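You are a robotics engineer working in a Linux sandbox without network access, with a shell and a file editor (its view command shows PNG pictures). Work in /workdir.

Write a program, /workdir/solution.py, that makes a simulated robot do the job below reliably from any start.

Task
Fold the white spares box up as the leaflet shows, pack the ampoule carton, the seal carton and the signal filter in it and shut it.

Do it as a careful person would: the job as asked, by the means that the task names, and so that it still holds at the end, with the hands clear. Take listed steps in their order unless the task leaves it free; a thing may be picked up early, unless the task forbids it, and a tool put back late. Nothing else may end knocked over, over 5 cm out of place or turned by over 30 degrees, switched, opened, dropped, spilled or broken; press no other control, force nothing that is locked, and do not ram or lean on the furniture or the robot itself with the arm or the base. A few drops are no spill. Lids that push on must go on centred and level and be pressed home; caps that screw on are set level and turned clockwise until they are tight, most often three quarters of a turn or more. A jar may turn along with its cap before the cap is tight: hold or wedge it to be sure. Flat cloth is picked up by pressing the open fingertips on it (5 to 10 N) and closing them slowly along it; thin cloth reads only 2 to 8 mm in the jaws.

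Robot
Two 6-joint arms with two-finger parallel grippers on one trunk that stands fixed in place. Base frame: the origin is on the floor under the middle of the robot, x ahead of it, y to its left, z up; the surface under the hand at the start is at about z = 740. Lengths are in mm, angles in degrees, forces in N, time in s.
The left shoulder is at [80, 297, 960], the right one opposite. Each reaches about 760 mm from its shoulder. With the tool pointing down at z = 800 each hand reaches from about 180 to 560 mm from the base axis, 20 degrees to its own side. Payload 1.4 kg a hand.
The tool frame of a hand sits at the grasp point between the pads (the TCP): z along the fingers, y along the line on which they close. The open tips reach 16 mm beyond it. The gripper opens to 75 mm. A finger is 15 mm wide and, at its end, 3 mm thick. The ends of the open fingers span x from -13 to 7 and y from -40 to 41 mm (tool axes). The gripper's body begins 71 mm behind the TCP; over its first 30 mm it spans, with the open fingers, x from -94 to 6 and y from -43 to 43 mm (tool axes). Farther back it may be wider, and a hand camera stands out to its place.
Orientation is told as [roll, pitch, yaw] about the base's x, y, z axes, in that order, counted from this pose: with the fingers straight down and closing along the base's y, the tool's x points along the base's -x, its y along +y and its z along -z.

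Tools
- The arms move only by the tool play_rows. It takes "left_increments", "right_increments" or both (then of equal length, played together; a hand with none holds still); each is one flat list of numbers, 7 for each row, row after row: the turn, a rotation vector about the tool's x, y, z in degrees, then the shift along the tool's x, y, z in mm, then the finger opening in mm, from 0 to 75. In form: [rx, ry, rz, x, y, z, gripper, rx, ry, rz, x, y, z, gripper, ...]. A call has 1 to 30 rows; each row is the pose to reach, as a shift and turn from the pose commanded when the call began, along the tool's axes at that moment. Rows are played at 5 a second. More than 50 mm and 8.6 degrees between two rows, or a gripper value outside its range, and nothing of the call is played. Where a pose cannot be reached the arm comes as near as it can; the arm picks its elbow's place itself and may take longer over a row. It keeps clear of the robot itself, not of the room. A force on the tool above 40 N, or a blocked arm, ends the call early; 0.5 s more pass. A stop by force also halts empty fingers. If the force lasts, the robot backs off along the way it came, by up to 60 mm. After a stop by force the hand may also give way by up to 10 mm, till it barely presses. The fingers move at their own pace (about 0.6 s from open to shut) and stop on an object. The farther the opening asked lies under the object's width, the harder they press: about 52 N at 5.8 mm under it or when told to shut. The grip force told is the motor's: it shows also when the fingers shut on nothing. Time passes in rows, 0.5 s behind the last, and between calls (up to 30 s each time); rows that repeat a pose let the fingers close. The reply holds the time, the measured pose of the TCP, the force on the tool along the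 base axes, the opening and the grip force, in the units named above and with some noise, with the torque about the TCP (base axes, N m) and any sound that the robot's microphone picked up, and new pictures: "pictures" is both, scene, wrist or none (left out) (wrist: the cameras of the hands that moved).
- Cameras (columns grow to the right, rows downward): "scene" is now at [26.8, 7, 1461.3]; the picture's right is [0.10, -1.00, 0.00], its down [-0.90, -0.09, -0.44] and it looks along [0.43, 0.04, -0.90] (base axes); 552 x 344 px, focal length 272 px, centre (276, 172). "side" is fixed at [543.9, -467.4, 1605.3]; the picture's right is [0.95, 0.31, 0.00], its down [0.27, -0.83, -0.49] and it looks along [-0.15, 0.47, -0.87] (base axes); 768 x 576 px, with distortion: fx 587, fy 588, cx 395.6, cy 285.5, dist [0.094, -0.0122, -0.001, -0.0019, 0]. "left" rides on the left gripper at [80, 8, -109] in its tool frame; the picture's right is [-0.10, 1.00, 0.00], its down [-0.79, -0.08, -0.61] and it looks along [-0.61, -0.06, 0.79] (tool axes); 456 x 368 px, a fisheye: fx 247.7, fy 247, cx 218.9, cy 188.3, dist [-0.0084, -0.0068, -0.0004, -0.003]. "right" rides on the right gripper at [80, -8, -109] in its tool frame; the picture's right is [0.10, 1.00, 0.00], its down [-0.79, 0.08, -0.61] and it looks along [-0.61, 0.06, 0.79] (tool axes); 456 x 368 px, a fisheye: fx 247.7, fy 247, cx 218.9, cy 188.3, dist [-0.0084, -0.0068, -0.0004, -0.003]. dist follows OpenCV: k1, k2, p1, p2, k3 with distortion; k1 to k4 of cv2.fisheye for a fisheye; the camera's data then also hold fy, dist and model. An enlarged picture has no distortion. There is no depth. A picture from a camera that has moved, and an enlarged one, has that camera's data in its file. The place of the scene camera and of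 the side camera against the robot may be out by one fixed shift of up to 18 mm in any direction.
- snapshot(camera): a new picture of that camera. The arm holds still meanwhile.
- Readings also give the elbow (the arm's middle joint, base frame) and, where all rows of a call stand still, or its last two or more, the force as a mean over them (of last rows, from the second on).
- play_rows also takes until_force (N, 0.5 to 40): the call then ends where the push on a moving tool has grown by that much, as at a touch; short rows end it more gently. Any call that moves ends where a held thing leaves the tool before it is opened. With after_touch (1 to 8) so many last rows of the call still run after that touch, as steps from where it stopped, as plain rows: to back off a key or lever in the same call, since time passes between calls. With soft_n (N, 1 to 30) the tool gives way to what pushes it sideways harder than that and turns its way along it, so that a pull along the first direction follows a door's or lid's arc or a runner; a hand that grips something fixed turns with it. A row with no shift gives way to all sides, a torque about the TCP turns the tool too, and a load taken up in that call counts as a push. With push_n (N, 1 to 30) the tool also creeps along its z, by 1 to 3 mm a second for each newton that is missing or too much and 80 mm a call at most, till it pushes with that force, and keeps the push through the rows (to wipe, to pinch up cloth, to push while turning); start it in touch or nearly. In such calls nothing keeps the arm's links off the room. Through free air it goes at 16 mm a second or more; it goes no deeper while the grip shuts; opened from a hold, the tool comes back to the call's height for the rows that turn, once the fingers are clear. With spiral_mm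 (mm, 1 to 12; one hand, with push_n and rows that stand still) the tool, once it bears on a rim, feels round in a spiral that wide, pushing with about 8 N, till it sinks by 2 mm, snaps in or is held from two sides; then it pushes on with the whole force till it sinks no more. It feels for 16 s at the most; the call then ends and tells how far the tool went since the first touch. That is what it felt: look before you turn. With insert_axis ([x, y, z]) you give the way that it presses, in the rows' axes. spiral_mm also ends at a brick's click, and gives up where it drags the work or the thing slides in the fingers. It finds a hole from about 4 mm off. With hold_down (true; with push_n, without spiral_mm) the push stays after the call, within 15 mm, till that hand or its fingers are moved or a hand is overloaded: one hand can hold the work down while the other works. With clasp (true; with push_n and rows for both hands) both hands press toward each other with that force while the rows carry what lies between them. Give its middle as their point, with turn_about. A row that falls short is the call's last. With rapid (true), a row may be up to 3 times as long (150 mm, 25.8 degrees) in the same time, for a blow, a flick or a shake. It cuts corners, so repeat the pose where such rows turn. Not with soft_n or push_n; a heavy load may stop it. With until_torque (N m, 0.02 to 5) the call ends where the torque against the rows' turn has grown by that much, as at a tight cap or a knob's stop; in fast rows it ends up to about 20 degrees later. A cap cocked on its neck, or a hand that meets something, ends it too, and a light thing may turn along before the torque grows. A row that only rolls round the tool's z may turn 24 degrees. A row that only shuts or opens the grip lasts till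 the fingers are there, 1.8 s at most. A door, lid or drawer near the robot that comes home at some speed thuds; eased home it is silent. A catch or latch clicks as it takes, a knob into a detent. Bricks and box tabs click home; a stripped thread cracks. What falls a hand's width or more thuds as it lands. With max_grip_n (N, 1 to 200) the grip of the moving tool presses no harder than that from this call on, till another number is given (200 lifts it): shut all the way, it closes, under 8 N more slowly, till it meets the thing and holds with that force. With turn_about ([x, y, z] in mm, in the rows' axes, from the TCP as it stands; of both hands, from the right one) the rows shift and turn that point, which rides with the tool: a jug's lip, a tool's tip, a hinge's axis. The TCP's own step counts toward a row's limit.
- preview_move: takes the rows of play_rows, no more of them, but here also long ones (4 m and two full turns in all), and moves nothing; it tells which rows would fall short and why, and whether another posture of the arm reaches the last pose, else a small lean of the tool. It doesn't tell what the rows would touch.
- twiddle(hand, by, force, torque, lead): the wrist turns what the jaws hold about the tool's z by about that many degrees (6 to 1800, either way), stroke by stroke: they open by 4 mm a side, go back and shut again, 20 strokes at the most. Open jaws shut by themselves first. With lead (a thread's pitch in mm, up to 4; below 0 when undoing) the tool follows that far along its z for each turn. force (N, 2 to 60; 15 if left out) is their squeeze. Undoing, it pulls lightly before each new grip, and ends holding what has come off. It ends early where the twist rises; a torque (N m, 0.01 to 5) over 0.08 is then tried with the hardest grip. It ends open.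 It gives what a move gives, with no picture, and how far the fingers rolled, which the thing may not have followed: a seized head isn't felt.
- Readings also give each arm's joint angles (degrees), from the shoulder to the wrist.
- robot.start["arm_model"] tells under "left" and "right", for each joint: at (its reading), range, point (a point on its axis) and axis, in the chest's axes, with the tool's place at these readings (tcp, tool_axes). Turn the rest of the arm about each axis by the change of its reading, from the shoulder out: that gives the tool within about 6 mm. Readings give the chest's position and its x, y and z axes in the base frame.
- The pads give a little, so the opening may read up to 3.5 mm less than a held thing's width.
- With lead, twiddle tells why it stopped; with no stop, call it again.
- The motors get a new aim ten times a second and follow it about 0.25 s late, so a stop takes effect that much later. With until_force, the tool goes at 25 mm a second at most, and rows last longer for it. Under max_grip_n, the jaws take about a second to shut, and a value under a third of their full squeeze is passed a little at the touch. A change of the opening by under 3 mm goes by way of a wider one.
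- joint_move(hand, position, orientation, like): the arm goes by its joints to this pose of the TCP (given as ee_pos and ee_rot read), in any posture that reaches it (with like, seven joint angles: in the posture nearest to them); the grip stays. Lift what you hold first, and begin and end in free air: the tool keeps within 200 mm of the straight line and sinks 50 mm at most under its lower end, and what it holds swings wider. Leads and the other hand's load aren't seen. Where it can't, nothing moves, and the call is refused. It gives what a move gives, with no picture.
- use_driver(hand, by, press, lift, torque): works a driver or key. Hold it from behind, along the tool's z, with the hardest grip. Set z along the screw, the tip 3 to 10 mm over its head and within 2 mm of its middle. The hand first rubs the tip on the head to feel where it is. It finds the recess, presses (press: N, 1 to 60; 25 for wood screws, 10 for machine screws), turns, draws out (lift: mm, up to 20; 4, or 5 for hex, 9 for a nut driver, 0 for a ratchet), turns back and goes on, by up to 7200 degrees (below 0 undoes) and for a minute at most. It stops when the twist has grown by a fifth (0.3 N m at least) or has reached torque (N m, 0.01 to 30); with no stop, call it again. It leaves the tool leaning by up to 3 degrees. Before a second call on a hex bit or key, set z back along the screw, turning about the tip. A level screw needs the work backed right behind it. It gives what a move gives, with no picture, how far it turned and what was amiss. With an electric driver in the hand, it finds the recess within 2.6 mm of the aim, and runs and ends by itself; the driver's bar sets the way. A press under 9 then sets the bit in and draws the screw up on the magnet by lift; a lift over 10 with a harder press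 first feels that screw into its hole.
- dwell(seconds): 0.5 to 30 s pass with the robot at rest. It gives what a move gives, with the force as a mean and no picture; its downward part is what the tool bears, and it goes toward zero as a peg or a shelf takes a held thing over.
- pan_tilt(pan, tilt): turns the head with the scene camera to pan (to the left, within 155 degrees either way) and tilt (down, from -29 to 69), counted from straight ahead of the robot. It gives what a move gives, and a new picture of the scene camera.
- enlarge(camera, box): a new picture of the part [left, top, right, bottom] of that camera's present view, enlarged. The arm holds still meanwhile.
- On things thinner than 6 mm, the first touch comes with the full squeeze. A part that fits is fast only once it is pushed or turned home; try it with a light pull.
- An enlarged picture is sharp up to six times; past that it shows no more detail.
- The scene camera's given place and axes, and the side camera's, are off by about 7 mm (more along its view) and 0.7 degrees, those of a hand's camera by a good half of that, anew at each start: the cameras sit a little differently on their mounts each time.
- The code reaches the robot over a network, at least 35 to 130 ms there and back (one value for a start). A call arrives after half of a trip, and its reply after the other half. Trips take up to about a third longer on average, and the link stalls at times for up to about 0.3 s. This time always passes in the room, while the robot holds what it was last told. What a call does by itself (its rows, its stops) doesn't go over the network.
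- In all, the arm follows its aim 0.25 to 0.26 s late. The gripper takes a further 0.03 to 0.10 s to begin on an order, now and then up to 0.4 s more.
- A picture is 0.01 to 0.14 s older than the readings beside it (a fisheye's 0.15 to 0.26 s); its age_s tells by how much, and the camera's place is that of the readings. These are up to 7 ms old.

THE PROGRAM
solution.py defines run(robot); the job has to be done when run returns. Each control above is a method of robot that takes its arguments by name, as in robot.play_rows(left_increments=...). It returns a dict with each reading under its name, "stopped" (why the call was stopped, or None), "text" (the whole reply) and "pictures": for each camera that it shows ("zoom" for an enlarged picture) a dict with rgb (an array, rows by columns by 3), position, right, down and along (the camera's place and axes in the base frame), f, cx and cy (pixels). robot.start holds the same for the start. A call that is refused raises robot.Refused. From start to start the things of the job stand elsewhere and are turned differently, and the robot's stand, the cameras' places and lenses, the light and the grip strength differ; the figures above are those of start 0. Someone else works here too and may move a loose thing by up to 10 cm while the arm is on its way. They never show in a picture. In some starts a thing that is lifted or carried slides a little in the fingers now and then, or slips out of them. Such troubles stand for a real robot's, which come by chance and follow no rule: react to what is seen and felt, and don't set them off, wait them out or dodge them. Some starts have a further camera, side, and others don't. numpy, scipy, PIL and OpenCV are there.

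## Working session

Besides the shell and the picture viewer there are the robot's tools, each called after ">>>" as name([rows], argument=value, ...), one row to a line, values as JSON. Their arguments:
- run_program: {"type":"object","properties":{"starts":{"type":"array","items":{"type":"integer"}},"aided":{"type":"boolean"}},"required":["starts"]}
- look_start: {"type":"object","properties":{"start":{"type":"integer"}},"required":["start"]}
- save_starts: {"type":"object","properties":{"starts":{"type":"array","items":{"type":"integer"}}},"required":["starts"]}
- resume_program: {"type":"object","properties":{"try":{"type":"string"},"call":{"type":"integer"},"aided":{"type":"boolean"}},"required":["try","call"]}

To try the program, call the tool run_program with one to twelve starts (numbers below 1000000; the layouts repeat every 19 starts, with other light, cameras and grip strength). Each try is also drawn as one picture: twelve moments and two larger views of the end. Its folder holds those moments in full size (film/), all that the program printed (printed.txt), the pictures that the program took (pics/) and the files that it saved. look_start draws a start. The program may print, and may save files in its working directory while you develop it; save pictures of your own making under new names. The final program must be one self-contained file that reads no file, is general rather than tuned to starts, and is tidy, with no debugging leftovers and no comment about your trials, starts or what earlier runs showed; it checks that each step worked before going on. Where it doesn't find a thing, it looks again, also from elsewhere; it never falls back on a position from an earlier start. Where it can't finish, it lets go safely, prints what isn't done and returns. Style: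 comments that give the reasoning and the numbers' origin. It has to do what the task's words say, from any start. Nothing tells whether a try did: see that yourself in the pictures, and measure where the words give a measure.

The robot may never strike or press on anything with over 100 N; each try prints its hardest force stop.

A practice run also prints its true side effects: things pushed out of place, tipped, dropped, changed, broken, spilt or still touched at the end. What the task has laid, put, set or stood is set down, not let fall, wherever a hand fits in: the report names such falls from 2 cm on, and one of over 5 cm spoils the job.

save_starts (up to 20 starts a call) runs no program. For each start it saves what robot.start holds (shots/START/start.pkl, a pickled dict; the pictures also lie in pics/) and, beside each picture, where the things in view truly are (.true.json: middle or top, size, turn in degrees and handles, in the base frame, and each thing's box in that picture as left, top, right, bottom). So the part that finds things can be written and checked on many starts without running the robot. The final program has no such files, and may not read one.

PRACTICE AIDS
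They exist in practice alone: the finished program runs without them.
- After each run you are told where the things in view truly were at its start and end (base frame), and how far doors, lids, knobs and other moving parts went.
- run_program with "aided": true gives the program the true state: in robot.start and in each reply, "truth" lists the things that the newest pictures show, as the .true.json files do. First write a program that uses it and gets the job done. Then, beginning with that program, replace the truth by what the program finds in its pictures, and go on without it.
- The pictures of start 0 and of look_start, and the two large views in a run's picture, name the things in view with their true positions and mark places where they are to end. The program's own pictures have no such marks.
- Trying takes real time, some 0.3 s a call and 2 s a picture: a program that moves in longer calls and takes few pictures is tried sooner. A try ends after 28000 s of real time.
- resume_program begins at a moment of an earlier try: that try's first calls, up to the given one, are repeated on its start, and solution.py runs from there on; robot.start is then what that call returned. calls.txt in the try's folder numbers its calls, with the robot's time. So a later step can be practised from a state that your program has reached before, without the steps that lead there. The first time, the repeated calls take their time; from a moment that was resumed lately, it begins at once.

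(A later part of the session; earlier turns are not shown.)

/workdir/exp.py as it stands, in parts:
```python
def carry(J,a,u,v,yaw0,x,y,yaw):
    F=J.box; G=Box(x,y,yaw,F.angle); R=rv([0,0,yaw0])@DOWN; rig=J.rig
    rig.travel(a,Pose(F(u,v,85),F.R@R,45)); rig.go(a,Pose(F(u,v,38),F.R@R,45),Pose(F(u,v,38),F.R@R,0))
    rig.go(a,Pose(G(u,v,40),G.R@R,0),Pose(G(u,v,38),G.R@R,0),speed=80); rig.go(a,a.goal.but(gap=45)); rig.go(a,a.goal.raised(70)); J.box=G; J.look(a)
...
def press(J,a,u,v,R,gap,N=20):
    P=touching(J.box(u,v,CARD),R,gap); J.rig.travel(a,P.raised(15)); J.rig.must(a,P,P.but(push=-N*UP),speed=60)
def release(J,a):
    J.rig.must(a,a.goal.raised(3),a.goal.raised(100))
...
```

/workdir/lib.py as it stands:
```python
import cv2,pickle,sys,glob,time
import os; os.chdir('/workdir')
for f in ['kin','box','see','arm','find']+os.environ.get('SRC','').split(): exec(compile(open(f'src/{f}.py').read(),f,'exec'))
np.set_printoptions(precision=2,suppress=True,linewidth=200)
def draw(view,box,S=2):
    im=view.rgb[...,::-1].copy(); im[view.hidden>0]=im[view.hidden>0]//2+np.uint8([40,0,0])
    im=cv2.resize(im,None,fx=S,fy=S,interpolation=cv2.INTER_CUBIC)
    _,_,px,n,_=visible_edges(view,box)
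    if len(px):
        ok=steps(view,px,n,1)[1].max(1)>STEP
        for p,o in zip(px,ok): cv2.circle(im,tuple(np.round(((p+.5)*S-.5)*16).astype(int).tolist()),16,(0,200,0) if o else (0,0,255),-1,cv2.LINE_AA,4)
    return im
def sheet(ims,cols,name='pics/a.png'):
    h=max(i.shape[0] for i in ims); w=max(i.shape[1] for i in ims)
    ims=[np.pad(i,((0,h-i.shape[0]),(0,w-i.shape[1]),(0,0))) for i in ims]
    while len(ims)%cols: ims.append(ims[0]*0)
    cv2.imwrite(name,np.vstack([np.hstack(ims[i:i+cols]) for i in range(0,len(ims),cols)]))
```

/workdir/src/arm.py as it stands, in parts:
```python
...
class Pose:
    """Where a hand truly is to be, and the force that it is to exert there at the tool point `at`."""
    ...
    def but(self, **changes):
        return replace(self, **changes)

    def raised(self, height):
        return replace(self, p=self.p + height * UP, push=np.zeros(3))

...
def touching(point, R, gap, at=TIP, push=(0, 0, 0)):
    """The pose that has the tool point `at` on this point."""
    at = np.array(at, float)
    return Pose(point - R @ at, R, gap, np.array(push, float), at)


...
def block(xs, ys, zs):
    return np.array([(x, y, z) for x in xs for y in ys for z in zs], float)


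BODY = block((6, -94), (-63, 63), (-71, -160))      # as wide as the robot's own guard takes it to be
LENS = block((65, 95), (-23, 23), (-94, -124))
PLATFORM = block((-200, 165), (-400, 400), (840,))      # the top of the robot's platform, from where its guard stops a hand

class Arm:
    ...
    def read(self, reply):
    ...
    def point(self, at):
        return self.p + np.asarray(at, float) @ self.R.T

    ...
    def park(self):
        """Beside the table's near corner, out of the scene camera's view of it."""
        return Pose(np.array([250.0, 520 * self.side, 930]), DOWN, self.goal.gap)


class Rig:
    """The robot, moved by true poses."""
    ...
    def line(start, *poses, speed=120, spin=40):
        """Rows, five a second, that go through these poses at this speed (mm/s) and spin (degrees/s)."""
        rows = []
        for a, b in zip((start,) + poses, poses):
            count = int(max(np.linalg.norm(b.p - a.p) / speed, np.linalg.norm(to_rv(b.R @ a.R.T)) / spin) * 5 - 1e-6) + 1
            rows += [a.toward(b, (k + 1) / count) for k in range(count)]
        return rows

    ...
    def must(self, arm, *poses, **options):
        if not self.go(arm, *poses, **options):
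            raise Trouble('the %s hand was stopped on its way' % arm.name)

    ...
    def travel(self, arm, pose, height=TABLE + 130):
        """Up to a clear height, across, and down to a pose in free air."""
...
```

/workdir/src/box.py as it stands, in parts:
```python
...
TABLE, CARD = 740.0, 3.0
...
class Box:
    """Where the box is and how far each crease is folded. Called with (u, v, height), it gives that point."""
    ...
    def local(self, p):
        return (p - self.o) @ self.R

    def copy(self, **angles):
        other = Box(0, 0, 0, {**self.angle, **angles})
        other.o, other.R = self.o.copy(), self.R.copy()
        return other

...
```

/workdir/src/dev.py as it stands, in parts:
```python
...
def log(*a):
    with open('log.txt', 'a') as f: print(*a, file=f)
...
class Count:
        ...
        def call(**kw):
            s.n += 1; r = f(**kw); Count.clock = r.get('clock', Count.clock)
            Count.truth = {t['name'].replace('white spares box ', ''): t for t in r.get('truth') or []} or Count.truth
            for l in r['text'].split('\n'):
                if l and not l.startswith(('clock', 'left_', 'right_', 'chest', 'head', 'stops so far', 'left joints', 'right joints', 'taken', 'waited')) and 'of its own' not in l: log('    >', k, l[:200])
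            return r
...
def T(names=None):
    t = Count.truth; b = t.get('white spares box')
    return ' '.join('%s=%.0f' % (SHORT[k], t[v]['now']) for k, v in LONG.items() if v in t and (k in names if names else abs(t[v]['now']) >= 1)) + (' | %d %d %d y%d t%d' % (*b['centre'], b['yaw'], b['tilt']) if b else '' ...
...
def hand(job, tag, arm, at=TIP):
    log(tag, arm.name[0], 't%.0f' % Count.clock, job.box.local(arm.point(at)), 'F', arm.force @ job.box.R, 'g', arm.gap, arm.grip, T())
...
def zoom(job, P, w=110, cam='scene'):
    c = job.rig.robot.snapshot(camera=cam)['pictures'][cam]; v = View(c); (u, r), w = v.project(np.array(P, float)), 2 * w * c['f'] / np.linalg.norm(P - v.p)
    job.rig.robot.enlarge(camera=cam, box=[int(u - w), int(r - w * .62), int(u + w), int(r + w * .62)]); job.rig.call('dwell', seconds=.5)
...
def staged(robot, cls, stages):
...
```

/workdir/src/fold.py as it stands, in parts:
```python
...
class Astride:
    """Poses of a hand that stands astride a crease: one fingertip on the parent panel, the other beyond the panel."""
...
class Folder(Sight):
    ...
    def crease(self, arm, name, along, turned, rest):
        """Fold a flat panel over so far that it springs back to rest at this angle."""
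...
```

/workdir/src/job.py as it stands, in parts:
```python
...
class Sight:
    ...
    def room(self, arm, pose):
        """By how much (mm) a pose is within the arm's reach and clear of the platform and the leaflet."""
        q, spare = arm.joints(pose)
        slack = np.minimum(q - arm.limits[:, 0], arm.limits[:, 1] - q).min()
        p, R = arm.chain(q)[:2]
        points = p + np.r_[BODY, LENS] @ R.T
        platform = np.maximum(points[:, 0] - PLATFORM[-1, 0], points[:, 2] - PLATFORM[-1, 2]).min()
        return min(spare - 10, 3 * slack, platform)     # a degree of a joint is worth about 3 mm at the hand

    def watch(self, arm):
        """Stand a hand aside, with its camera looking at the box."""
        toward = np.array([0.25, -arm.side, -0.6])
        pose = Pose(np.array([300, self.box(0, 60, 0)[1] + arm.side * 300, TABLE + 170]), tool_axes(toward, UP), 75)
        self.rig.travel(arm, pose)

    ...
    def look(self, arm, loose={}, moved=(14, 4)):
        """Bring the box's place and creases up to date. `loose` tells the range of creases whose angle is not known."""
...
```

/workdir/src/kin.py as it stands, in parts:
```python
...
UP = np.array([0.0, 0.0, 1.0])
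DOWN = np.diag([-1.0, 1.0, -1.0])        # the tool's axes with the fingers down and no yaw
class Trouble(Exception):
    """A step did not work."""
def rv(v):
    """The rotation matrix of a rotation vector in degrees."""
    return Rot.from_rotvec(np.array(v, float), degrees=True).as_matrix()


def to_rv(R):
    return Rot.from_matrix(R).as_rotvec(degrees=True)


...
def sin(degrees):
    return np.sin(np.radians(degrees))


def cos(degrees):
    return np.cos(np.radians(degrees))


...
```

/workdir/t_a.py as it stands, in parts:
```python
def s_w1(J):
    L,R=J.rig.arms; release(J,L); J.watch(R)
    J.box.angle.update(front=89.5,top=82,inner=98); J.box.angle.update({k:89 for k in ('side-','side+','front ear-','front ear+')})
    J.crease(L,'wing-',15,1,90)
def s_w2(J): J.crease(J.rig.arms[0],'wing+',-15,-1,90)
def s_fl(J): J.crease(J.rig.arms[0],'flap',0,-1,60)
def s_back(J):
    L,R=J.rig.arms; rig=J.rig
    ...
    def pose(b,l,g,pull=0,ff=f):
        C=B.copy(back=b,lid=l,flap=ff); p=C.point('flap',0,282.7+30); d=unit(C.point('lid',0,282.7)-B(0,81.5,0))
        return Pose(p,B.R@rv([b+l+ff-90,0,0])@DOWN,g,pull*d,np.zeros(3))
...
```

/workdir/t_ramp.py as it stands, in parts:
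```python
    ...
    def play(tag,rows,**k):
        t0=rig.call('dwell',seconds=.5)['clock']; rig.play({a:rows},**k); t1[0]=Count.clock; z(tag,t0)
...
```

View /workdir/runs/045_start16/film.png

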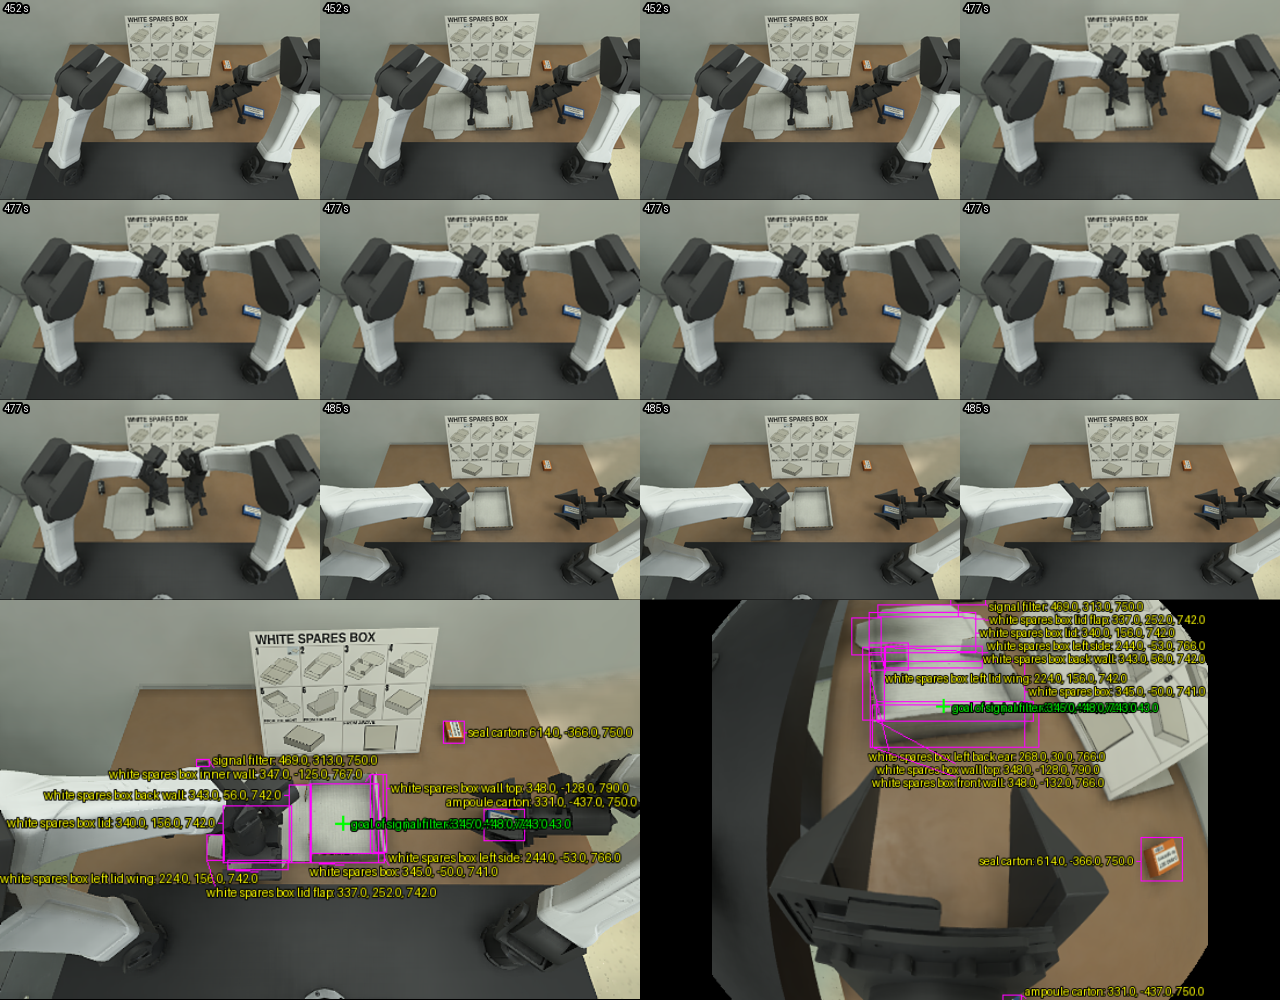

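```bash
cd /workdir; cat > ld.py <<'EOF'
import os; os.environ['SRC']='job fold'
exec(open('/workdir/lib.py').read())
def unplain(o):
    if isinstance(o, (list, tuple)): return type(o)(unplain(x) for x in o)
    if isinstance(o, dict):
        d = {k: unplain(x) for k, x in o.items() if k != '__c'}
        if '__c' not in o: return d
        x = object.__new__(globals()[o['__c']]); x.__dict__.update(d); return x
    return o
def load(n,m): return unplain(pickle.load(open(glob.glob('runs/%03d_*'%n)[0]+'/mark_%s.pkl'%m,'rb'))['job'])
EOF
cat > t.py <<'EOF'
exec(open('ld.py').read())
J=load(44,'end'); L,R=J.rig.arms; print(J.box.o,J.box.yaw,L.error,R.error)
for x0 in (345,360,375,390):
  B=Box(x0,-50,2)
  for nm,al in (('wing-',15),('wing+',-15),('flap',0)):
    for t in (1,-1):
      A=Astride(B,nm,al,t); print(x0,nm,t,[round(J.room(L,P)) for P in (A.pose(15,55,0,75),A.pose(26,3,-2,75,25),A.pose(26,3,29,50,25),A.pose(45,3,33,20,20))], np.round(A.upright[:,0]))
EOF
python3 t.py
```

```text
[354.24 -55.9  739.68] 1.427389319695891 [-0.32  1.1  -0.03  1.27 -2.12 -4.3  -0.   -0.03  0.03  0.    0.24  0.   19.89 -3.98  6.36  0.1  -1.15  0.19  4.55  1.92 -2.69  0.44 -0.04  0.  ] [  0.14  -1.14   0.57  -6.02   0.29  -1.75  -0.     0.03   0.01   0.08   0.21   0.   -12.79  -1.41   3.35  -0.27  -0.58   0.04  -1.53   1.76   1.07  -0.19   0.37  -0.08]
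345 wing- 1 [40, -22, 69, 111] [-0.  1.  0.]
345 wing- -1 [-29, -27, 9, 19] [ 0. -1.  0.]
345 wing+ 1 [31, 30, 30, 22] [ 0. -1.  0.]
345 wing+ -1 [96, 106, 73, 38] [-0.  1.  0.]
345 flap 1 [-137, -132, -61, -36] [1. 0. 0.]
345 flap -1 [63, 54, 68, 71] [-1. -0.  0.]
360 wing- 1 [40, -24, 83, 125] [-0.  1.  0.]
360 wing- -1 [-22, -27, 12, 21] [ 0. -1.  0.]
360 wing+ 1 [32, 31, 32, 25] [ 0. -1.  0.]
360 wing+ -1 [82, 92, 86, 51] [-0.  1.  0.]
360 flap 1 [-139, -134, -66, -42] [1. 0. 0.]
360 flap -1 [78, 68, 82, 85] [-1. -0.  0.]
375 wing- 1 [40, -19, 98, 118] [-0.  1.  0.]
375 wing- -1 [-15, -28, 14, 23] [ 0. -1.  0.]
375 wing+ 1 [34, 32, 35, 28] [ 0. -1.  0.]
375 wing+ -1 [69, 78, 99, 65] [-0.  1.  0.]
375 flap 1 [-141, -136, -71, -47] [1. 0. 0.]
375 flap -1 [92, 82, 96, 99] [-1. -0.  0.]
390 wing- 1 [40, -6, 112, 105] [-0.  1.  0.]
390 wing- -1 [-9, -16, 16, 24] [ 0. -1.  0.]
390 wing+ 1 [35, 33, 36, 31] [ 0. -1.  0.]
390 wing+ -1 [55, 64, 113, 78] [-0.  1.  0.]
390 flap 1 [-142, -138, -76, -52] [1. 0. 0.]
390 flap -1 [107, 96, 109, 99] [-1. -0.  0.]
```

```bash
cd /workdir; cat > t_pv.py <<'EOF'
import re
def run(robot):
    rig=Rig(robot); L=rig.arms[0]; p0,R0=L.told; first=True
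    for yaw in (-90,0,60,-135):
      for z in (815,760):
        out=[]
        for y in (0,100,170,240,300,380):
            R=rv([0,0,yaw])@DOWN; xs=np.arange(320,146,-6.)
            rows=[float(v) for x in xs for v in (*to_rv(R0.T@R),*((np.array([x,y,z])-p0)@R0),75)]
            t=robot.preview_move(left_increments=rows)['text']
            if y==170 and yaw==-90: log(t[:700])
            m=re.search(r'rows? (\d+)',t); out.append('%d:%s'%(y,'%d'%xs[int(m.group(1))-1] if m else '-')+('b' if 'body' in t else '')+('j' if 'joint' in t else ''))
        log(yaw,z,*out)
EOF
./mk t_pv.py
```

```text
(no output)
```

>>> run_program(starts=[16], aided=true)

```text
start 16: the program ran to its end; ended at 4 s after 48 calls; force stops 0; side effects: none; picture: runs/046_start16/film.png
truly, at the start (base frame, mm): white spares box middle [379.0, -60.0, 741.0], turned -2.0 degrees; ampoule carton middle [331.0, -437.0, 750.0], turned -107.0 degrees; white spares box inside top [379.0, -58.0, 743.0], turned -2.0 degrees; seal carton middle [614.0, -366.0, 750.0], turned -179.0 degrees; signal filter middle [469.0, 313.0, 750.0], turned 12.0 degrees; white spares box inner wall middle [374.0, -219.0, 741.0], turned to -0.0 degrees (shut 90.0, open 0.0); white spares box wall top middle [374.0, -193.0, 741.0], turned to -0.0 degrees (shut 90.0, open 0.0); white spares box lid flap middle [389.0, 243.0, 741.0], turned to 0.0 degrees (shut 90.0, open 0.0); white spares box left front ear middle [250.0, -163.0, 741.0], turned to -0.0 degrees (shut 90.0, open 0.0); white spares box front wall middle [375.0, -165.0, 741.0], turned to -0.0 degrees (shut 90.0, open 0.0); white spares box left side middle [253.0, -55.0, 741.0], turned to 0.0 degrees (shut 90.0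, open 0.0); white spares box right front ear middle [501.0, -171.0, 741.0], turned to -0.0 degrees (shut 90.0, open 0.0); white spares box lid middle [386.0, 147.0, 741.0], turned to 0.0 degrees (shut 90.0, open 0.0); white spares box left lid wing middle [271.0, 154.0, 741.0], turned to 0.0 degrees (shut 90.0, open 0.0); white spares box right side middle [505.0, -64.0, 741.0], turned to 0.0 degrees (shut 90.0, open 0.0); white spares box right lid wing middle [502.0, 146.0, 741.0], turned to 0.0 degrees (shut 90.0, open 0.0)
truly, at the end (base frame, mm): white spares box middle [379.0, -60.0, 741.0], turned -2.0 degrees; ampoule carton middle [331.0, -437.0, 750.0], turned -107.0 degrees; white spares box inside top [379.0, -58.0, 743.0], turned -2.0 degrees; seal carton middle [614.0, -366.0, 750.0], turned -179.0 degrees; signal filter middle [469.0, 313.0, 750.0], turned 12.0 degrees; white spares box inner wall middle [374.0, -219.0, 741.0], turned to -0.0 degrees (shut 90.0, open 0.0); white spares box wall top middle [374.0, -193.0, 741.0], turned to -0.0 degrees (shut 90.0, open 0.0); white spares box lid flap middle [389.0, 243.0, 741.0], turned to 0.0 degrees (shut 90.0, open 0.0); white spares box left front ear middle [250.0, -163.0, 741.0], turned to -0.0 degrees (shut 90.0, open 0.0); white spares box front wall middle [375.0, -165.0, 741.0], turned to -0.0 degrees (shut 90.0, open 0.0); white spares box left side middle [253.0, -55.0, 741.0], turned to 0.0 degrees (shut 90.0, open 0.0); white spares box right front ear middle [501.0, -171.0, 741.0], turned to -0.0 degrees (shut 90.0, open 0.0); white spares box lid middle [386.0, 147.0, 741.0], turned to 0.0 degrees (shut 90.0, open 0.0); white spares box left lid wing middle [271.0, 154.0, 741.0],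 turned to 0.0 degrees (shut 90.0, open 0.0); white spares box right side middle [505.0, -64.0, 741.0], turned to 0.0 degrees (shut 90.0, open 0.0); white spares box right lid wing middle [502.0, 146.0, 741.0], turned to 0.0 degrees (shut 90.0, open 0.0)
truly, parts that move: white spares box inner wall turns from 90 (shut) to 0 (open) degrees: -0 at the start, -0 to -0 on the way, -0 at the end; white spares box wall top turns from 90 (shut) to 0 (open) degrees: -0 at the start, -0 to -0 on the way, -0 at the end; white spares box lid flap turns from 90 (shut) to 0 (open) degrees: 0 at the start, 0 to 0 on the way, 0 at the end; white spares box left front ear turns from 90 (shut) to 0 (open) degrees: -0 at the start, -0 to -0 on the way, -0 at the end; white spares box front wall turns from 90 (shut) to 0 (open) degrees: -0 at the start, -0 to -0 on the way, -0 at the end; white spares box left side turns from 90 (shut) to 0 (open) degrees: 0 at the start, 0 to 0 on the way, 0 at the end; white spares box right front ear turns from 90 (shut) to 0 (open) degrees: -0 at the start, -0 to -0 on the way, -0 at the end; white spares box lid turns from 90 (shut) to 0 (open) degrees: 0 at the start, 0 to 0 on the way, 0 at the end
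```

```bash
cd /workdir; ./lg
```

```text
left hand would fall short: row 18, 19, 20, 21, 22, 23, 24, 25, 26, 27, 28, 29 (row 18: the arm would meet the robot's body; short by 4.0 mm and 0.0 degrees; no clear posture reaches the last pose from here)
-90 815 0:218b 100:218b 170:218b 240:218b 300:218b 380:218b
left hand would fall short: row 17, 18, 19, 20, 21, 22, 23, 24, 25, 26, 27, 28, 29 (row 17: the arm would meet the robot's body; short by 4.0 mm and 0.0 degrees; no clear posture reaches the last pose from here)
-90 760 0:224b 100:224b 170:224b 240:224b 300:224b 380:224b
0 815 0:164b 100:164b 170:164b 240:200b 300:218b 380:164b
0 760 0:164b 100:164b 170:164b 240:194b 300:200b 380:188b
60 815 0:212b 100:212b 170:212b 240:212b 300:212b 380:212b
60 760 0:212b 100:212b 170:212b 240:212b 300:212b 380:212b
-135 815 0:248b 100:248b 170:248b 240:248b 300:320j 380:320j
-135 760 0:266b 100:266b 170:266b 240:266b 300:320j 380:320j
```

```bash
cd /workdir
python3 - <<'EOF'
s=open('src/arm.py').read()
s=s.replace("""BODY = block((6, -94), (-63, 63), (-71, -160))      # as wide as the robot's own guard takes it to be
""","""BODY = block((6, -94), (-63, 63), (-71, -160))      # as wide as the robot's own guard takes it to be
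JAWS = block((6, -70), (-57, 57), (-20, -71))       # likewise
""")
open('src/arm.py','w').write(s)
s=open('src/job.py').read()
s=s.replace("""        points = p + np.r_[BODY, LENS] @ R.T
        platform = np.maximum(points[:, 0] - PLATFORM[-1, 0], points[:, 2] - PLATFORM[-1, 2]).min()
        return min(spare - 10, 3 * slack, platform)""","""        points = p + np.r_[BODY, JAWS, LENS] @ R.T
        platform = np.maximum(points[:, 0] - PLATFORM[-1, 0], points[:, 2] - PLATFORM[-1, 2]).min()
        foot = np.linalg.norm(points[:, :2] - arm.points[0, :2], axis=1).min() - 70
        return min(spare - 10, 3 * slack, platform, foot)""")
open('src/job.py','w').write(s)
EOF
cat > t.py <<'EOF'
exec(open('ld.py').read())
J=load(44,'end'); L,R=J.rig.arms
t0=time.time(); n=0
for x0,y0 in ((354,-56),(375,-110),(405,-56),(420,-56)):
  B=Box(x0,y0,2)
  for a,nm,al in ((L,'wing-',15),(R,'wing-',15),(R,'wing-',-15),(L,'wing+',-15)):
    for t in (1,-1):
      A=Astride(B,nm,al,t); r=[round(J.room(a,P)) for P in (A.pose(15,55,0,75),A.pose(26,3,-2,75,25),A.pose(26,3,29,50,25),A.pose(45,3,33,20,20))]; n+=4
      if min(r)>-10: print(x0,y0,a.name,nm,al,t,r)
print((time.time()-t0)/n)
EOF
python3 t.py
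```

```text
354 -56 left wing+ -15 1 [29, 28, 29, 21]
354 -56 left wing+ -15 -1 [85, 95, 81, 47]
375 -110 left wing+ -15 1 [10, 8, 7, -2]
375 -110 left wing+ -15 -1 [44, 53, 103, 68]
405 -56 left wing- 15 1 [40, 7, 114, 89]
405 -56 left wing+ -15 1 [33, 32, 35, 30]
405 -56 left wing+ -15 -1 [39, 48, 127, 92]
420 -56 left wing- 15 1 [49, 20, 118, 75]
420 -56 left wing- 15 -1 [-4, -3, 17, 25]
420 -56 left wing+ -15 1 [34, 33, 37, 32]
420 -56 left wing+ -15 -1 [25, 34, 140, 105]
0.0003326740115880966
```

```bash
cd /workdir; python3 - <<'EOF'
s=open('t_a.py').read()
s=s.replace("""    J.crease(L,'wing-',15,1,90)
def s_w2(J): J.crease(J.rig.arms[0],'wing+',-15,-1,90)
def s_fl(J): J.crease(J.rig.arms[0],'flap',0,-1,60)
""","""    J.crease(L,'wing+',-15,-1,92)
def s_w2(J):
    L,R=J.rig.arms; J.rig.travel(L,L.park()); carry(J,R,-101.5,0,90,415,-60,0); J.watch(R); J.crease(L,'wing-',15,1,92)
def s_fl(J): J.crease(J.rig.arms[0],'flap',0,-1,60)
""")
open('t_a.py','w').write(s)
EOF
./mk exp.py t_a.py 44:end:s_w1
```

```text
try runs/044_start16 call 311
```

>>> resume_program(try="runs/044_start16", call=311, aided=true)

```text
start 16: the program crashed; ended at 809 s after 215 calls; force stops 0; side effects: kit is still touched; kit flap is still touched; picture: runs/047_start16/film.png
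truly, at the start (base frame, mm): white spares box middle [379.0, -60.0, 741.0], turned -2.0 degrees; ampoule carton middle [331.0, -437.0, 750.0], turned -107.0 degrees; white spares box inside top [379.0, -58.0, 743.0], turned -2.0 degrees; seal carton middle [614.0, -366.0, 750.0], turned -179.0 degrees; signal filter middle [469.0, 313.0, 750.0], turned 12.0 degrees; white spares box inner wall middle [374.0, -219.0, 741.0], turned to -0.0 degrees (shut 90.0, open 0.0); white spares box wall top middle [374.0, -193.0, 741.0], turned to -0.0 degrees (shut 90.0, open 0.0); white spares box lid flap middle [389.0, 243.0, 741.0], turned to 0.0 degrees (shut 90.0, open 0.0); white spares box left front ear middle [250.0, -163.0, 741.0], turned to -0.0 degrees (shut 90.0, open 0.0); white spares box front wall middle [375.0, -165.0, 741.0], turned to -0.0 degrees (shut 90.0, open 0.0); white spares box left side middle [253.0, -55.0, 741.0], turned to 0.0 degrees (shut 90.0, open 0.0); white spares box right front ear middle [501.0, -171.0, 741.0], turned to -0.0 degrees (shut 90.0, open 0.0); white spares box lid middle [386.0, 147.0, 741.0], turned to 0.0 degrees (shut 90.0, open 0.0); white spares box left lid wing middle [271.0, 154.0, 741.0], turned to 0.0 degrees (shut 90.0, open 0.0); white spares box right side middle [505.0, -64.0, 741.0], turned to 0.0 degrees (shut 90.0, open 0.0); white spares box right lid wing middle [502.0, 146.0, 741.0], turned to 0.0 degrees (shut 90.0, open 0.0)
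truly, at the end (base frame, mm): white spares box middle [457.0, -31.0, 741.0], turned 7.0 degrees; ampoule carton middle [331.0, -437.0, 750.0], turned -107.0 degrees; white spares box inside top [457.0, -29.0, 743.0], turned 7.0 degrees; seal carton middle [614.0, -366.0, 750.0], turned -179.0 degrees; signal filter middle [469.0, 313.0, 750.0], turned 12.0 degrees; white spares box lid flap middle [454.0, -4.0, 891.0], turned to -26.3 degrees (shut 90.0, open 0.0); white spares box inner wall middle [467.0, -105.0, 767.0], turned to 97.5 degrees (shut 90.0, open 0.0); white spares box front wall middle [467.0, -112.0, 766.0], turned to 89.5 degrees (shut 90.0, open 0.0); white spares box wall top middle [467.0, -109.0, 790.0], turned to 81.6 degrees (shut 90.0, open 0.0); white spares box left side middle [356.0, -43.0, 766.0], turned to 89.6 degrees (shut 90.0, open 0.0); white spares box lid middle [447.0, 48.0, 812.0], turned to 115.2 degrees (shut 90.0, open 0.0); white spares box left back ear middle [361.0, 12.0, 765.0], turned to 153.9 degrees (shut 90.0, open 0.0); white spares box left front ear middle [395.0, -118.0, 766.0], turned to 89.6 degrees (shut 90.0, open 0.0); white spares box back wall middle [444.0, 74.0, 747.0], turned to 14.0 degrees (shut 90.0, open 0.0); white spares box right side middle [559.0, -18.0, 766.0], turned to 88.6 degrees (shut 90.0, open 0.0); white spares box right front ear middle [539.0, -99.0, 766.0], turned to 89.9 degrees (shut 90.0, open 0.0)
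truly, parts that move: white spares box inner wall turns from 90 (shut) to 0 (open) degrees: -0 at the start, -0 to 97.5 on the way, 97.5 at the end; white spares box wall top turns from 90 (shut) to 0 (open) degrees: -0 at the start, -0 to 81.6 on the way, 81.6 at the end; white spares box lid flap turns from 90 (shut) to 0 (open) degrees: 0 at the start, -26.3 to 110.7 on the way, -26.3 at the end; white spares box left front ear turns from 90 (shut) to 0 (open) degrees: -0 at the start, -0 to 89.6 on the way, 89.6 at the end; white spares box front wall turns from 90 (shut) to 0 (open) degrees: -0 at the start, -0 to 89.5 on the way, 89.5 at the end; white spares box left side turns from 90 (shut) to 0 (open) degrees: 0 at the start, 0 to 89.8 on the way, 89.6 at the end; white spares box right front ear turns from 90 (shut) to 0 (open) degrees: -0 at the start, -0 to 90 on the way, 89.9 at the end; white spares box lid turns from 90 (shut) to 0 (open) degrees: 0 at the start, -0.5 to 115.2 on the way, 115.2 at the end
Traceback (most recent call last):
  File "solution.py", line 1151, in run
    def run(robot): staged(robot,Folder,[s_w1,s_w2,s_fl,s_back])
                    ~~~~~~^^^^^^^^^^^^^^^^^^^^^^^^^^^^^^^^^^^^^^
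  File "solution.py", line 1052, in staged
    f(job)
    ~^^^^^
  File "solution.py", line 1147, in s_back
    rig.must(L,pose(92,15,0,7,f-20)); hand(J,'more',L); zoom(J,B(0,80,80),200)
    ~~~~~~~~^^^^^^^^^^^^^^^^^^^^^^^^
  File "solution.py", line 622, in must
    raise Trouble('the %s hand was stopped on its way' % arm.name)
<run_path>.Trouble: the left hand was stopped on its way
```

```bash
cd /workdir; ./lg | grep -v ' shut ' | cut -c1-250
```

```text
  look1 188/211 234/331 433/487 [352.8 -54.1  -0.7] y1.5 fw=90 top=83 iw=99 s-=87 fe-=89 be-=83 s+=89 fe+=89 be+=74   TRUE s+=89 be-=83 be+=74 fw=90 top=82 iw=98 | 345 -50 741 y2 t0
wing+ land 26.0 t490 [24.2  3.1 -1.7] N 26 Fe 3 g 74.1 0.0 lag 69 w+=0 | 345 -50
wing+  roll 54.9 t497 [26.1  1.8 29. ] N 23 Fe -4 g 54.8 0.1 lag 124 w+=8 | 347 -50
  look2 133/151 203/300 399/448 [353.6 -53.8  -0.4] y1.5 fw=90 top=83 iw=99 s-=87 fe-=89 be-=83 s+=90 fe+=89 be+=74 w+=5?   TRUE s+=89 be-=83 be+=74 fw=90 top=82 iw=98 w+=8 | 346 -50 742 y1 t0
wing+ land 30.7 t504 [32.2  2.7 -1.4] N 25 Fe 1 g 75.1 0.3 lag 55 w+=8 | 346 -50
wing+  roll 57.0 t511 [31.6  2.4 29.5] N 20 Fe -7 g 55.9 0.0 lag 123 w+=20 | 346 -50
  look3 131/151 196/292 402/446 [352.7 -54.2  -0.3] y1.6 fw=90 top=83 iw=99 s-=87 fe-=89 be-=83 s+=90 fe+=89 be+=74 w+=16   TRUE s+=89 be-=82 be+=74 fw=90 top=82 iw=98 w+=20 | 346 -50 742 y2 t0
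wing+ land 32.1 t518 [37.   3.1 -2. ] N 25 Fe 4 g 74.9 0.1 lag 55 w+=20 | 346 -50
wing+  twist 63.0 t524 [36.2  3.  -0.8] N 26 Fe -2 g 65.9 12.3 lag 64 w+=27 | 330 -45
wing+  twist 58.9 t526 [36.6  2.6 -0.9] N 25 Fe -2 g 62.7 8.8 lag 64 w+=34 | 329 -44
wing+  twist 55.7 t529 [38.2  2.7 -1.6] N 24 Fe -0 g 56.1 3.6 lag 63 w+=47 | 329 -45
wing+  twist 46.1 t531 [36.7  2.7 -1.6] N 24 Fe -1 g 46.5 3.3 lag 63 w+=63 | 329 -44
wing+  twist 36.5 t534 [38.2  2.8 -1.7] N 25 Fe 0 g 37.5 2.2 lag 64 w+=77 | 329 -44
wing+  twist 32.1 t536 [38.3  2.5 -1.3] N 24 Fe -3 g 32.4 3.3 lag 65 w+=85 | 328 -45
  look4 128/153 186/291 394/443 [334.3 -49.7  -0.6] y-1.4 fw=90 top=83 iw=99 s-=87 fe-=89 be-=84 s+=90 fe+=89 be+=74 w+=45   TRUE s+=89 be-=82 be+=74 fw=90 top=82 iw=98 w+=44 | 326 -45 742 y-1 t0
wing+ land 44.6 t543 [47.1  3.2  0.8] N 22 Fe 4 g 74.7 0.4 lag 46 w+=44 | 326 -45
wing+  fold 168 gap 13.0 t548 [44.8  2.4 24.2] N 17 Fe -3 g 12.4 0.1 lag 100 w+=167 | 325 -45
  look5 115/122 194/299 380/441 [330.  -49.5  -0.2] y-1.2 fw=90 top=83 iw=99 s-=87 fe-=89 be-=83 s+=89 fe+=89 be+=74 w+=89   TRUE s+=89 be-=82 be+=74 fw=90 top=82 iw=98 w+=89 | 323 -45 742 y-1 t0
MARK s_w2 360 554.2
  look6 143/171 114/128 222/228 [414.8 -61.1  -0.3] y-0.2 fw=90 top=83 iw=99 s-=87 fe-=89 be-=83 s+=91 fe+=89 be+=74 w+=90   TRUE s-=90 s+=89 be-=82 be+=74 fw=90 top=82 iw=98 w+=89 | 407 -57 742 y0 t0
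  look7 176/229 229/369 338/360 [414.  -63.4   0. ] y-0.4 fw=91 top=83 iw=99 s-=87 fe-=89 be-=83 s+=91 fe+=89 be+=74 w+=89   TRUE s-=90 be-=82 be+=74 fw=90 top=82 iw=98 w+=89 | 407 -57 742 y0 t0
wing- land 26.0 t586 [24.5  3.1 -2.2] N 28 Fe -0 g 74.9 0.0 lag 42 w-=1 | 407 -57
wing-  roll 53.1 t594 [20.4  3.  29.3] N 20 Fe -5 g 52.4 0.0 lag 78 w-=14 | 405 -58
  look8 116/137 209/349 339/361 [413.  -64.4   0.1] y-0.3 fw=91 top=83 iw=99 s-=88 fe-=89 be-=83 w-=12? s+=90 fe+=89 be+=74 w+=89   TRUE s-=90 be-=82 be+=74 fw=90 top=82 iw=98 w-=14 w+=89 | 405 -57 742 y0 t0
wing- land 31.4 t601 [30.   2.4 -0.7] N 25 Fe -1 g 75.3 0.1 lag 55 w-=14 | 405 -57
wing-  roll 54.1 t607 [27.   2.9 28.9] N 20 Fe -6 g 53.6 0.0 lag 77 w-=17 | 405 -58
  look9 113/132 213/353 313/359 [411.6 -63.7   0.2] y-0.3 fw=91 top=83 iw=99 s-=89 fe-=89 be-=83 w-=14? s+=90 fe+=89 be+=74 w+=89   TRUE s-=90 be-=82 be+=74 fw=90 top=82 iw=98 w-=17 w+=89 | 405 -58 742 y0 t0
wing- land 31.8 t614 [28.2  2.3 -0.4] N 24 Fe 0 g 73.8 0.0 lag 53 w-=17 | 405 -58
wing-  twist 56.3 t618 [27.5  2.7 -1.7] N 23 Fe -3 g 58.5 11.1 lag 38 w-=25 | 414 -55
wing-  twist 51.5 t621 [25.5  2.6 -1.1] N 24 Fe -5 g 53.2 1.6 lag 37 w-=34 | 415 -55
wing-  twist 43.2 t623 [27.3  3.3 -2. ] N 22 Fe 0 g 45.7 7.3 lag 36 w-=47 | 418 -54
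wing-  twist 38.7 t625 [23.9  2.6 -1.1] N 24 Fe -6 g 39.5 2.5 lag 35 w-=57 | 418 -54
wing-  twist 29.5 t627 [25.2  3.  -1.6] N 22 Fe -2 g 30.6 1.6 lag 35 w-=70 | 419 -54
wing-  twist 25.0 t629 [24.1  3.  -1.3] N 23 Fe -4 g 25.6 0.9 lag 33 w-=78 | 419 -54
  look10 106/140 213/329 327/351 [427.8 -59.    0.3] y2.5 fw=90 top=83 iw=99 s-=88 fe-=89 be-=83 w-=41 s+=90 fe+=89 be+=74 w+=89   TRUE s-=90 be-=82 be+=74 fw=90 top=82 iw=98 w-=40 w+=89 | 421 -53 742 y3 t0
wing- land 42.9 t636 [40.1  2.   2. ] N 23 Fe -3 g 74.5 0.1 lag 46 w-=40 | 421 -53
wing-  fold 168 gap 9.4 t642 [33.9  2.8 34.2] N 16 Fe -3 g 10.9 8.5 lag 74 w-=162 | 421 -53
  look11 100/125 204/370 334/356 [427.8 -60.1   0.6] y2.7 fw=91 top=83 iw=99 s-=87 fe-=89 be-=82 w-=86 s+=91 fe+=89 be+=74 w+=89   TRUE s-=90 be-=82 be+=74 fw=90 top=82 iw=98 w-=86 w+=89 | 420 -54 742 y3 t0
wing- land 48.0 t649 [46.9  2.1  1.5] N 23 Fe -0 g 75.1 0.1 lag 48 w-=86 | 420 -54
wing-  fold 168 gap 15.3 t653 [40.4  2.2 25. ] N 16 Fe -5 g 14.9 0.0 lag 63 w-=165 | 420 -54
  look12 120/190 202/363 334/356 [427.  -60.5   0.6] y2.7 fw=91 top=83 iw=99 s-=87 fe-=89 be-=82 w-=101 s+=91 fe+=89 be+=74 w+=89   TRUE s-=90 be-=82 be+=74 fw=90 top=82 iw=98 w-=93 w+=89 | 420 -54 742 y3 t0
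MARK s_fl 426 658.4
  look13 167/192 260/405 515/551 [426.6 -58.7  -0.1] y2.7 fw=91 top=83 iw=99 s-=88 fe-=89 be-=83 w-=93 s+=90 fe+=89 be+=74 w+=89   TRUE s-=90 be-=82 be+=74 fw=90 top=82 iw=98 w-=93 w+=89 | 420 -54 742 y3 t0
flap land 26.4 t667 [24.9  2.4 -1.7] N 27 Fe 1 g 74.7 0.1 lag 50 fl=0 | 420 -54
flap  roll 53.8 t673 [21.8  2.5 29. ] N 20 Fe -7 g 53.5 0.0 lag 71 fl=4 | 419 -51
  look14 124/146 229/371 478/505 [428.  -54.    0.3] y2.8 fw=90 top=83 iw=99 s-=88 fe-=89 be-=83 w-=91 s+=90 fe+=89 be+=74 w+=90   TRUE s-=90 be-=82 be+=74 fw=90 top=82 iw=98 w-=93 w+=89 fl=4 | 419 -51 741 y3 t0
flap land 26.4 t680 [26.1  1.9 -1.8] N 26 Fe 1 g 73.7 0.1 lag 48 fl=4 | 419 -51
flap  roll 54.5 t687 [24.5  2.  29.2] N 22 Fe -4 g 55.8 0.1 lag 71 fl=6 | 419 -47
  look15 132/151 232/367 483/507 [427.6 -50.8   0.2] y2.8 fw=90 top=83 iw=99 fl=1? s-=87 fe-=89 be-=83 w-=91 s+=90 fe+=89 be+=74 w+=90   TRUE s-=90 be-=82 be+=74 fw=90 top=82 iw=98 w-=93 w+=89 fl=6 | 419 -48 741 y3 t0
flap land 26.4 t694 [24.8  2.2 -1.8] N 26 Fe 2 g 74.3 0.0 lag 47 fl=6 | 419 -47
flap  roll 55.3 t701 [22.6  2.4 28.6] N 20 Fe -7 g 54.6 0.1 lag 70 fl=8 | 419 -43
  look16 133/157 211/356 483/506 [427.4 -46.5   0.2] y3.0 fw=90 top=83 iw=99 fl=2? s-=87 fe-=89 be-=83 w-=91 s+=90 fe+=89 be+=74 w+=91   TRUE s-=90 be-=82 be+=74 fw=90 top=82 iw=98 w-=93 w+=89 fl=8 | 419 -43 742 y3 t0
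flap land 26.4 t708 [24.1  1.8 -1.7] N 24 Fe -0 g 73.9 0.1 lag 47 fl=8 | 419 -43
flap  roll 52.5 t715 [23.4  2.1 28.4] N 21 Fe -3 g 52.2 0.1 lag 69 fl=7 | 419 -39
  look17 133/151 202/348 482/505 [428.5 -43.2   0.4] y3.1 fw=90 top=83 iw=99 fl=4? s-=87 fe-=89 be-=83 w-=90 s+=91 fe+=89 be+=74 w+=91   TRUE s-=90 be-=82 be+=74 fw=90 top=82 iw=98 w-=93 w+=89 fl=7 | 419 -39 741 y3 t0
flap land 31.0 t722 [29.5  1.5 -1.8] N 25 Fe 3 g 75.0 0.0 lag 47 fl=7 | 419 -39
flap  roll 56.8 t729 [27.7  1.9 28.8] N 21 Fe -6 g 56.4 0.2 lag 69 fl=10 | 419 -36
  look18 136/156 201/344 483/505 [428.6 -39.6   0.2] y3.1 fw=90 top=83 iw=99 fl=6? s-=86 fe-=89 be-=82 w-=90 s+=91 fe+=89 be+=74 w+=91   TRUE s-=90 be-=82 be+=74 fw=90 top=82 iw=98 w-=93 w+=89 fl=10 | 419 -36 742 y3 t0
flap land 31.1 t736 [32.1  1.9 -0.7] N 23 Fe 0 g 74.9 0.8 lag 51 fl=10 | 419 -36
flap  roll 53.8 t744 [30.4  1.8 29.1] N 20 Fe -5 g 55.8 0.0 lag 70 fl=24 | 419 -36
  look19 138/156 195/341 481/504 [427.  -39.7   0.1] y3.3 fw=90 top=83 iw=99 fl=24 s-=87 fe-=89 be-=82 w-=91 s+=91 fe+=89 be+=74 w+=91   TRUE s-=90 be-=82 be+=74 fw=90 top=82 iw=98 w-=93 w+=89 fl=24 | 419 -36 742 y3 t0
flap land 34.2 t751 [34.   2.1 -0.8] N 25 Fe 1 g 75.0 0.7 lag 51 fl=24 | 419 -36
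flap  twist 59.1 t756 [33.5  2.  -0.8] N 25 Fe -3 g 63.8 0.2 lag 44 fl=28 | 418 -36
flap  twist 53.8 t758 [32.5  1.9 -1.5] N 22 Fe -1 g 54.6 2.0 lag 44 fl=45 | 417 -36
flap  twist 44.6 t761 [31.9  2.2 -1.2] N 22 Fe -1 g 45.0 1.1 lag 45 fl=61 | 417 -36
flap  twist 35.0 t763 [31.3  1.8 -1.2] N 22 Fe -3 g 35.5 1.4 lag 44 fl=74 | 417 -36
flap  twist 30.3 t765 [31.4  2.1 -0.9] N 25 Fe -3 g 31.0 0.7 lag 44 fl=82 | 417 -36
  look20 135/155 204/344 475/502 [425.4 -41.8   0.3] y2.8 fw=90 top=83 iw=99 fl=43 s-=87 fe-=89 be-=82 w-=90 s+=90 fe+=89 be+=74 w+=91   TRUE s-=90 be-=82 be+=74 fw=90 top=82 iw=97 w-=93 w+=89 fl=43 | 416 -38 742 y3 t0
flap land 44.0 t772 [42.1  1.7  1.7] N 21 Fe 0 g 74.9 0.0 lag 44 fl=43 | 416 -38
flap  fold 115 gap 37.5 t776 [41.5  2.1 21.7] N 17 Fe -7 g 36.8 0.0 lag 55 fl=108 | 417 -38
  look21 133/156 200/342 474/498 [425.4 -41.6   0.2] y2.9 fw=90 top=83 iw=99 fl=54 s-=87 fe-=89 be-=82 w-=90 s+=91 fe+=89 be+=74 w+=91   TRUE s-=90 be-=82 be+=74 fw=90 top=82 iw=97 w-=93 w+=89 fl=54 | 417 -38 741 y3 t0
flap land 47.6 t782 [47.5  1.9  1. ] N 23 Fe 2 g 75.0 0.1 lag 45 fl=54 | 417 -38
flap  fold 115 gap 41.5 t785 [47.8  2.2 21.3] N 19 Fe -6 g 41.3 0.1 lag 54 fl=111 | 417 -38
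  look22 135/157 204/342 473/497 [426.6 -41.6   0.3] y2.9 fw=90 top=83 iw=99 fl=59 s-=87 fe-=89 be-=82 w-=90 s+=90 fe+=89 be+=74 w+=91   TRUE s-=90 be-=82 be+=74 fw=90 top=82 iw=97 w-=93 w+=89 fl=59 | 417 -38 742 y3 t0
MARK s_back 517 790.6
grip l t801 [ -1.2 289.9  16.5] F [-0.  -0.2  2. ] g 2.2 57.7 s-=90 s+=89 fe+=90 be-=82 be+=74 fw=90 top=82 iw=97 fl=58 | 417 -38 741 y3 t0
[136, 40, -110, -135]
swing 30 l t803 [  2.9 261.5 110.5] F [ 5.9 -5.1 -5.1] g 2.2 58.5 s-=90 s+=88 fe+=90 be-=82 be+=74 fw=90 top=82 iw=97 bw=14 lid=17 fl=52 | 417 -37 741 y3 t0
swing 60 l t805 [ -1.6 176.9 177.9] F [ -9.8   3.4 -11.7] g 2.1 57.4 s-=90 s+=88 fe+=90 be-=82 be+=75 fw=90 top=82 iw=97 bw=17 lid=54 fl=34 | 418 -35 742 y2 t0
swing 80 l t807 [ 56.6  56.6 180. ] F [-12.8  11.7  -0.9] g 3.1 57.6 s-=90 s+=89 fe+=90 be-=126 be+=131 fw=90 top=82 iw=98 bw=28 lid=86 fl=-13 | 464 -39 741 y-4 t0
swing 92 l t808 [ 43.6  32.1 150.9] F [-1.3  7.6  0.5] g 2.3 58.3 s-=90 s+=89 fe+=90 be-=152 be+=152 fw=90 top=82 iw=98 bw=15 lid=114 fl=-25 | 458 -31 741 y6 t0
    > play_rows left hand out of reach, approached as far as the arm can: row 1 (row 1: the arm would meet the other arm; short by 28.0 mm and 2.0 degrees)
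    > play_rows the right forearm leant on something, up to 6 N
```

```bash
cd /workdir
cat > t_b.py <<'EOF'
def ear2(J,a,name,yaw0,hold):
    su,sv=(1 if name[-1]=='+' else -1),(1 if name[0]=='b' else -1); rig=J.rig; side='side'+name[-1]
    def pose(phi,h,g):
        B=J.box.copy(**{name:phi}); p=B.point(name,su*141,sv*111); p[2]=TABLE+h
        return Pose(p,B.R@rv(UP*(yaw0+su*sv*phi))@DOWN,g)
    p0=J.box.angle[name]; rig.travel(a,pose(p0,110,40)); J.look(a); p0=J.box.angle[name]
    log(name,'room',[round(J.room(a,pose(p,44,0))) for p in (p0,100,160)])
    rig.must(a,pose(p0,70,40),pose(p0,44,40))
    rig.play({a:[pose(p,44,0) for p in np.linspace(p0,160,14)]+[pose(160,44,0)]*3}); hand(J,name,a); rig.call('dwell',seconds=hold)
    rig.play({a:[pose(p,44,0) for p in np.arange(150,85,-7.5)]+[pose(88,44,30)]*2+[pose(88,70,30),pose(88,100,30),pose(88,130,30)]})
    J.look(a,{name:(60,120)})
def s_e2(J):
    L,R=J.rig.arms; J.rig.travel(L,L.park()); carry(J,R,-101.5,0,90,365,-70,0); B=J.box
    P=touching(B(0,-78,51),B.R@rv([25,0,0])@DOWN,0); J.rig.travel(R,P.raised(15)); J.rig.must(R,P,P.but(push=-15*UP),speed=60)
    ear2(J,L,'back ear-',90,10); ear2(J,L,'back ear+',-90,10); release(J,R)
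def lean(J,sv,v,h,tilt,g,upper,F=(0,0),u=0):
    # hand on the sv side of the box, its upper or lower fingertip at (v,h)
    return touching(J.box(u,v,h),J.box.R@rv([-sv*tilt,0,0])@DOWN,g,[0,sv*(-g/2 if upper else g/2),16],J.box.R@[0,*F])
def s_back(J):
    L,R=J.rig.arms; rig=J.rig
    rig.travel(L,lean(J,1,335,14,50,0,1),height=TABLE+150); press(J,R,0,10,J.box.R@rv([25,0,0])@DOWN,0)
    arc=lambda r,t,tilt,F=0: lean(J,1,83+r*cos(t),r*sin(t),tilt,0,1,(-F*sin(t),F*cos(t)))
    path=[arc(200,4,50,0),arc(180,6,50,0),arc(170,22,55,1),arc(140,40,60,2),arc(100,55,60,3),arc(65,68,60,5),arc(42,80,60,8),arc(38,92,60,12)]
    log([round(J.room(L,p)) for p in path])
    for p in path: rig.must(L,p,speed=60); hand(J,'up',L)
    zoom(J,J.box(0,80,80),200); rig.call('dwell',seconds=10)
    rig.must(L,arc(40,75,60,3),arc(45,55,60),lean(J,1,200,40,60,0,1),speed=60); hand(J,'off',L); release(J,R); rig.travel(R,lean(J,-1,-140,40,60,0,0))
    J.look(R,{'back':(30,80),'lid':(0,40)})
def s_shut(J):
    L,R=J.rig.arms; rig=J.rig
    def both(tag,l,r,**k):
        a,b=rig.line(L.goal,*l,speed=50,spin=15),rig.line(R.goal,*r,speed=50,spin=15); n=max(len(a),len(b))
        stretch=lambda rows:[rows[int(np.ceil((i+1)*len(rows)/n))-1] for i in range(n)]
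        ok=rig.play({L:stretch(a),R:stretch(b)}); hand(J,tag,L,[0,L.gap/2,16]); log('    R',J.box.local(R.point([0,-R.gap/2,16])),J.box.local(R.point([0,R.gap/2,16])),R.force@J.box.R,R.gap)
        if not ok: raise Trouble(tag)
    l=lambda v,t,F=(0,0),g=60: lean(J,1,v,30,t,g,0,F)
    r=lambda v,F=0: lean(J,-1,v,35,65,0,0,(F,0))
    both('near',[l(200,60)],[r(-84)])
    both('push',[l(130,60,(-2,0))],[r(-83,2)]); both('push',[l(100,60,(-5,0))],[r(-83,5)]); both('push',[l(83,60,(-12,-2))],[r(-83,12)])
    for t in (52,45,40): both('turn',[l(83,t,(-12,-4))],[r(-83,12)])
    zoom(J,J.box(0,0,60),200)
    both('free',[l(83,40,(-2,-4))],[r(-83,2)]); rig.must(R,r(-140))
    J.look(R,{'back':(84,92),'lid':(50,85)})
def run(robot): staged(robot,Folder,[s_e2,s_back,s_shut])
EOF
./mk exp.py t_b.py 47:s_back:s_e2
```

```text
try runs/047_start16 call 517
```

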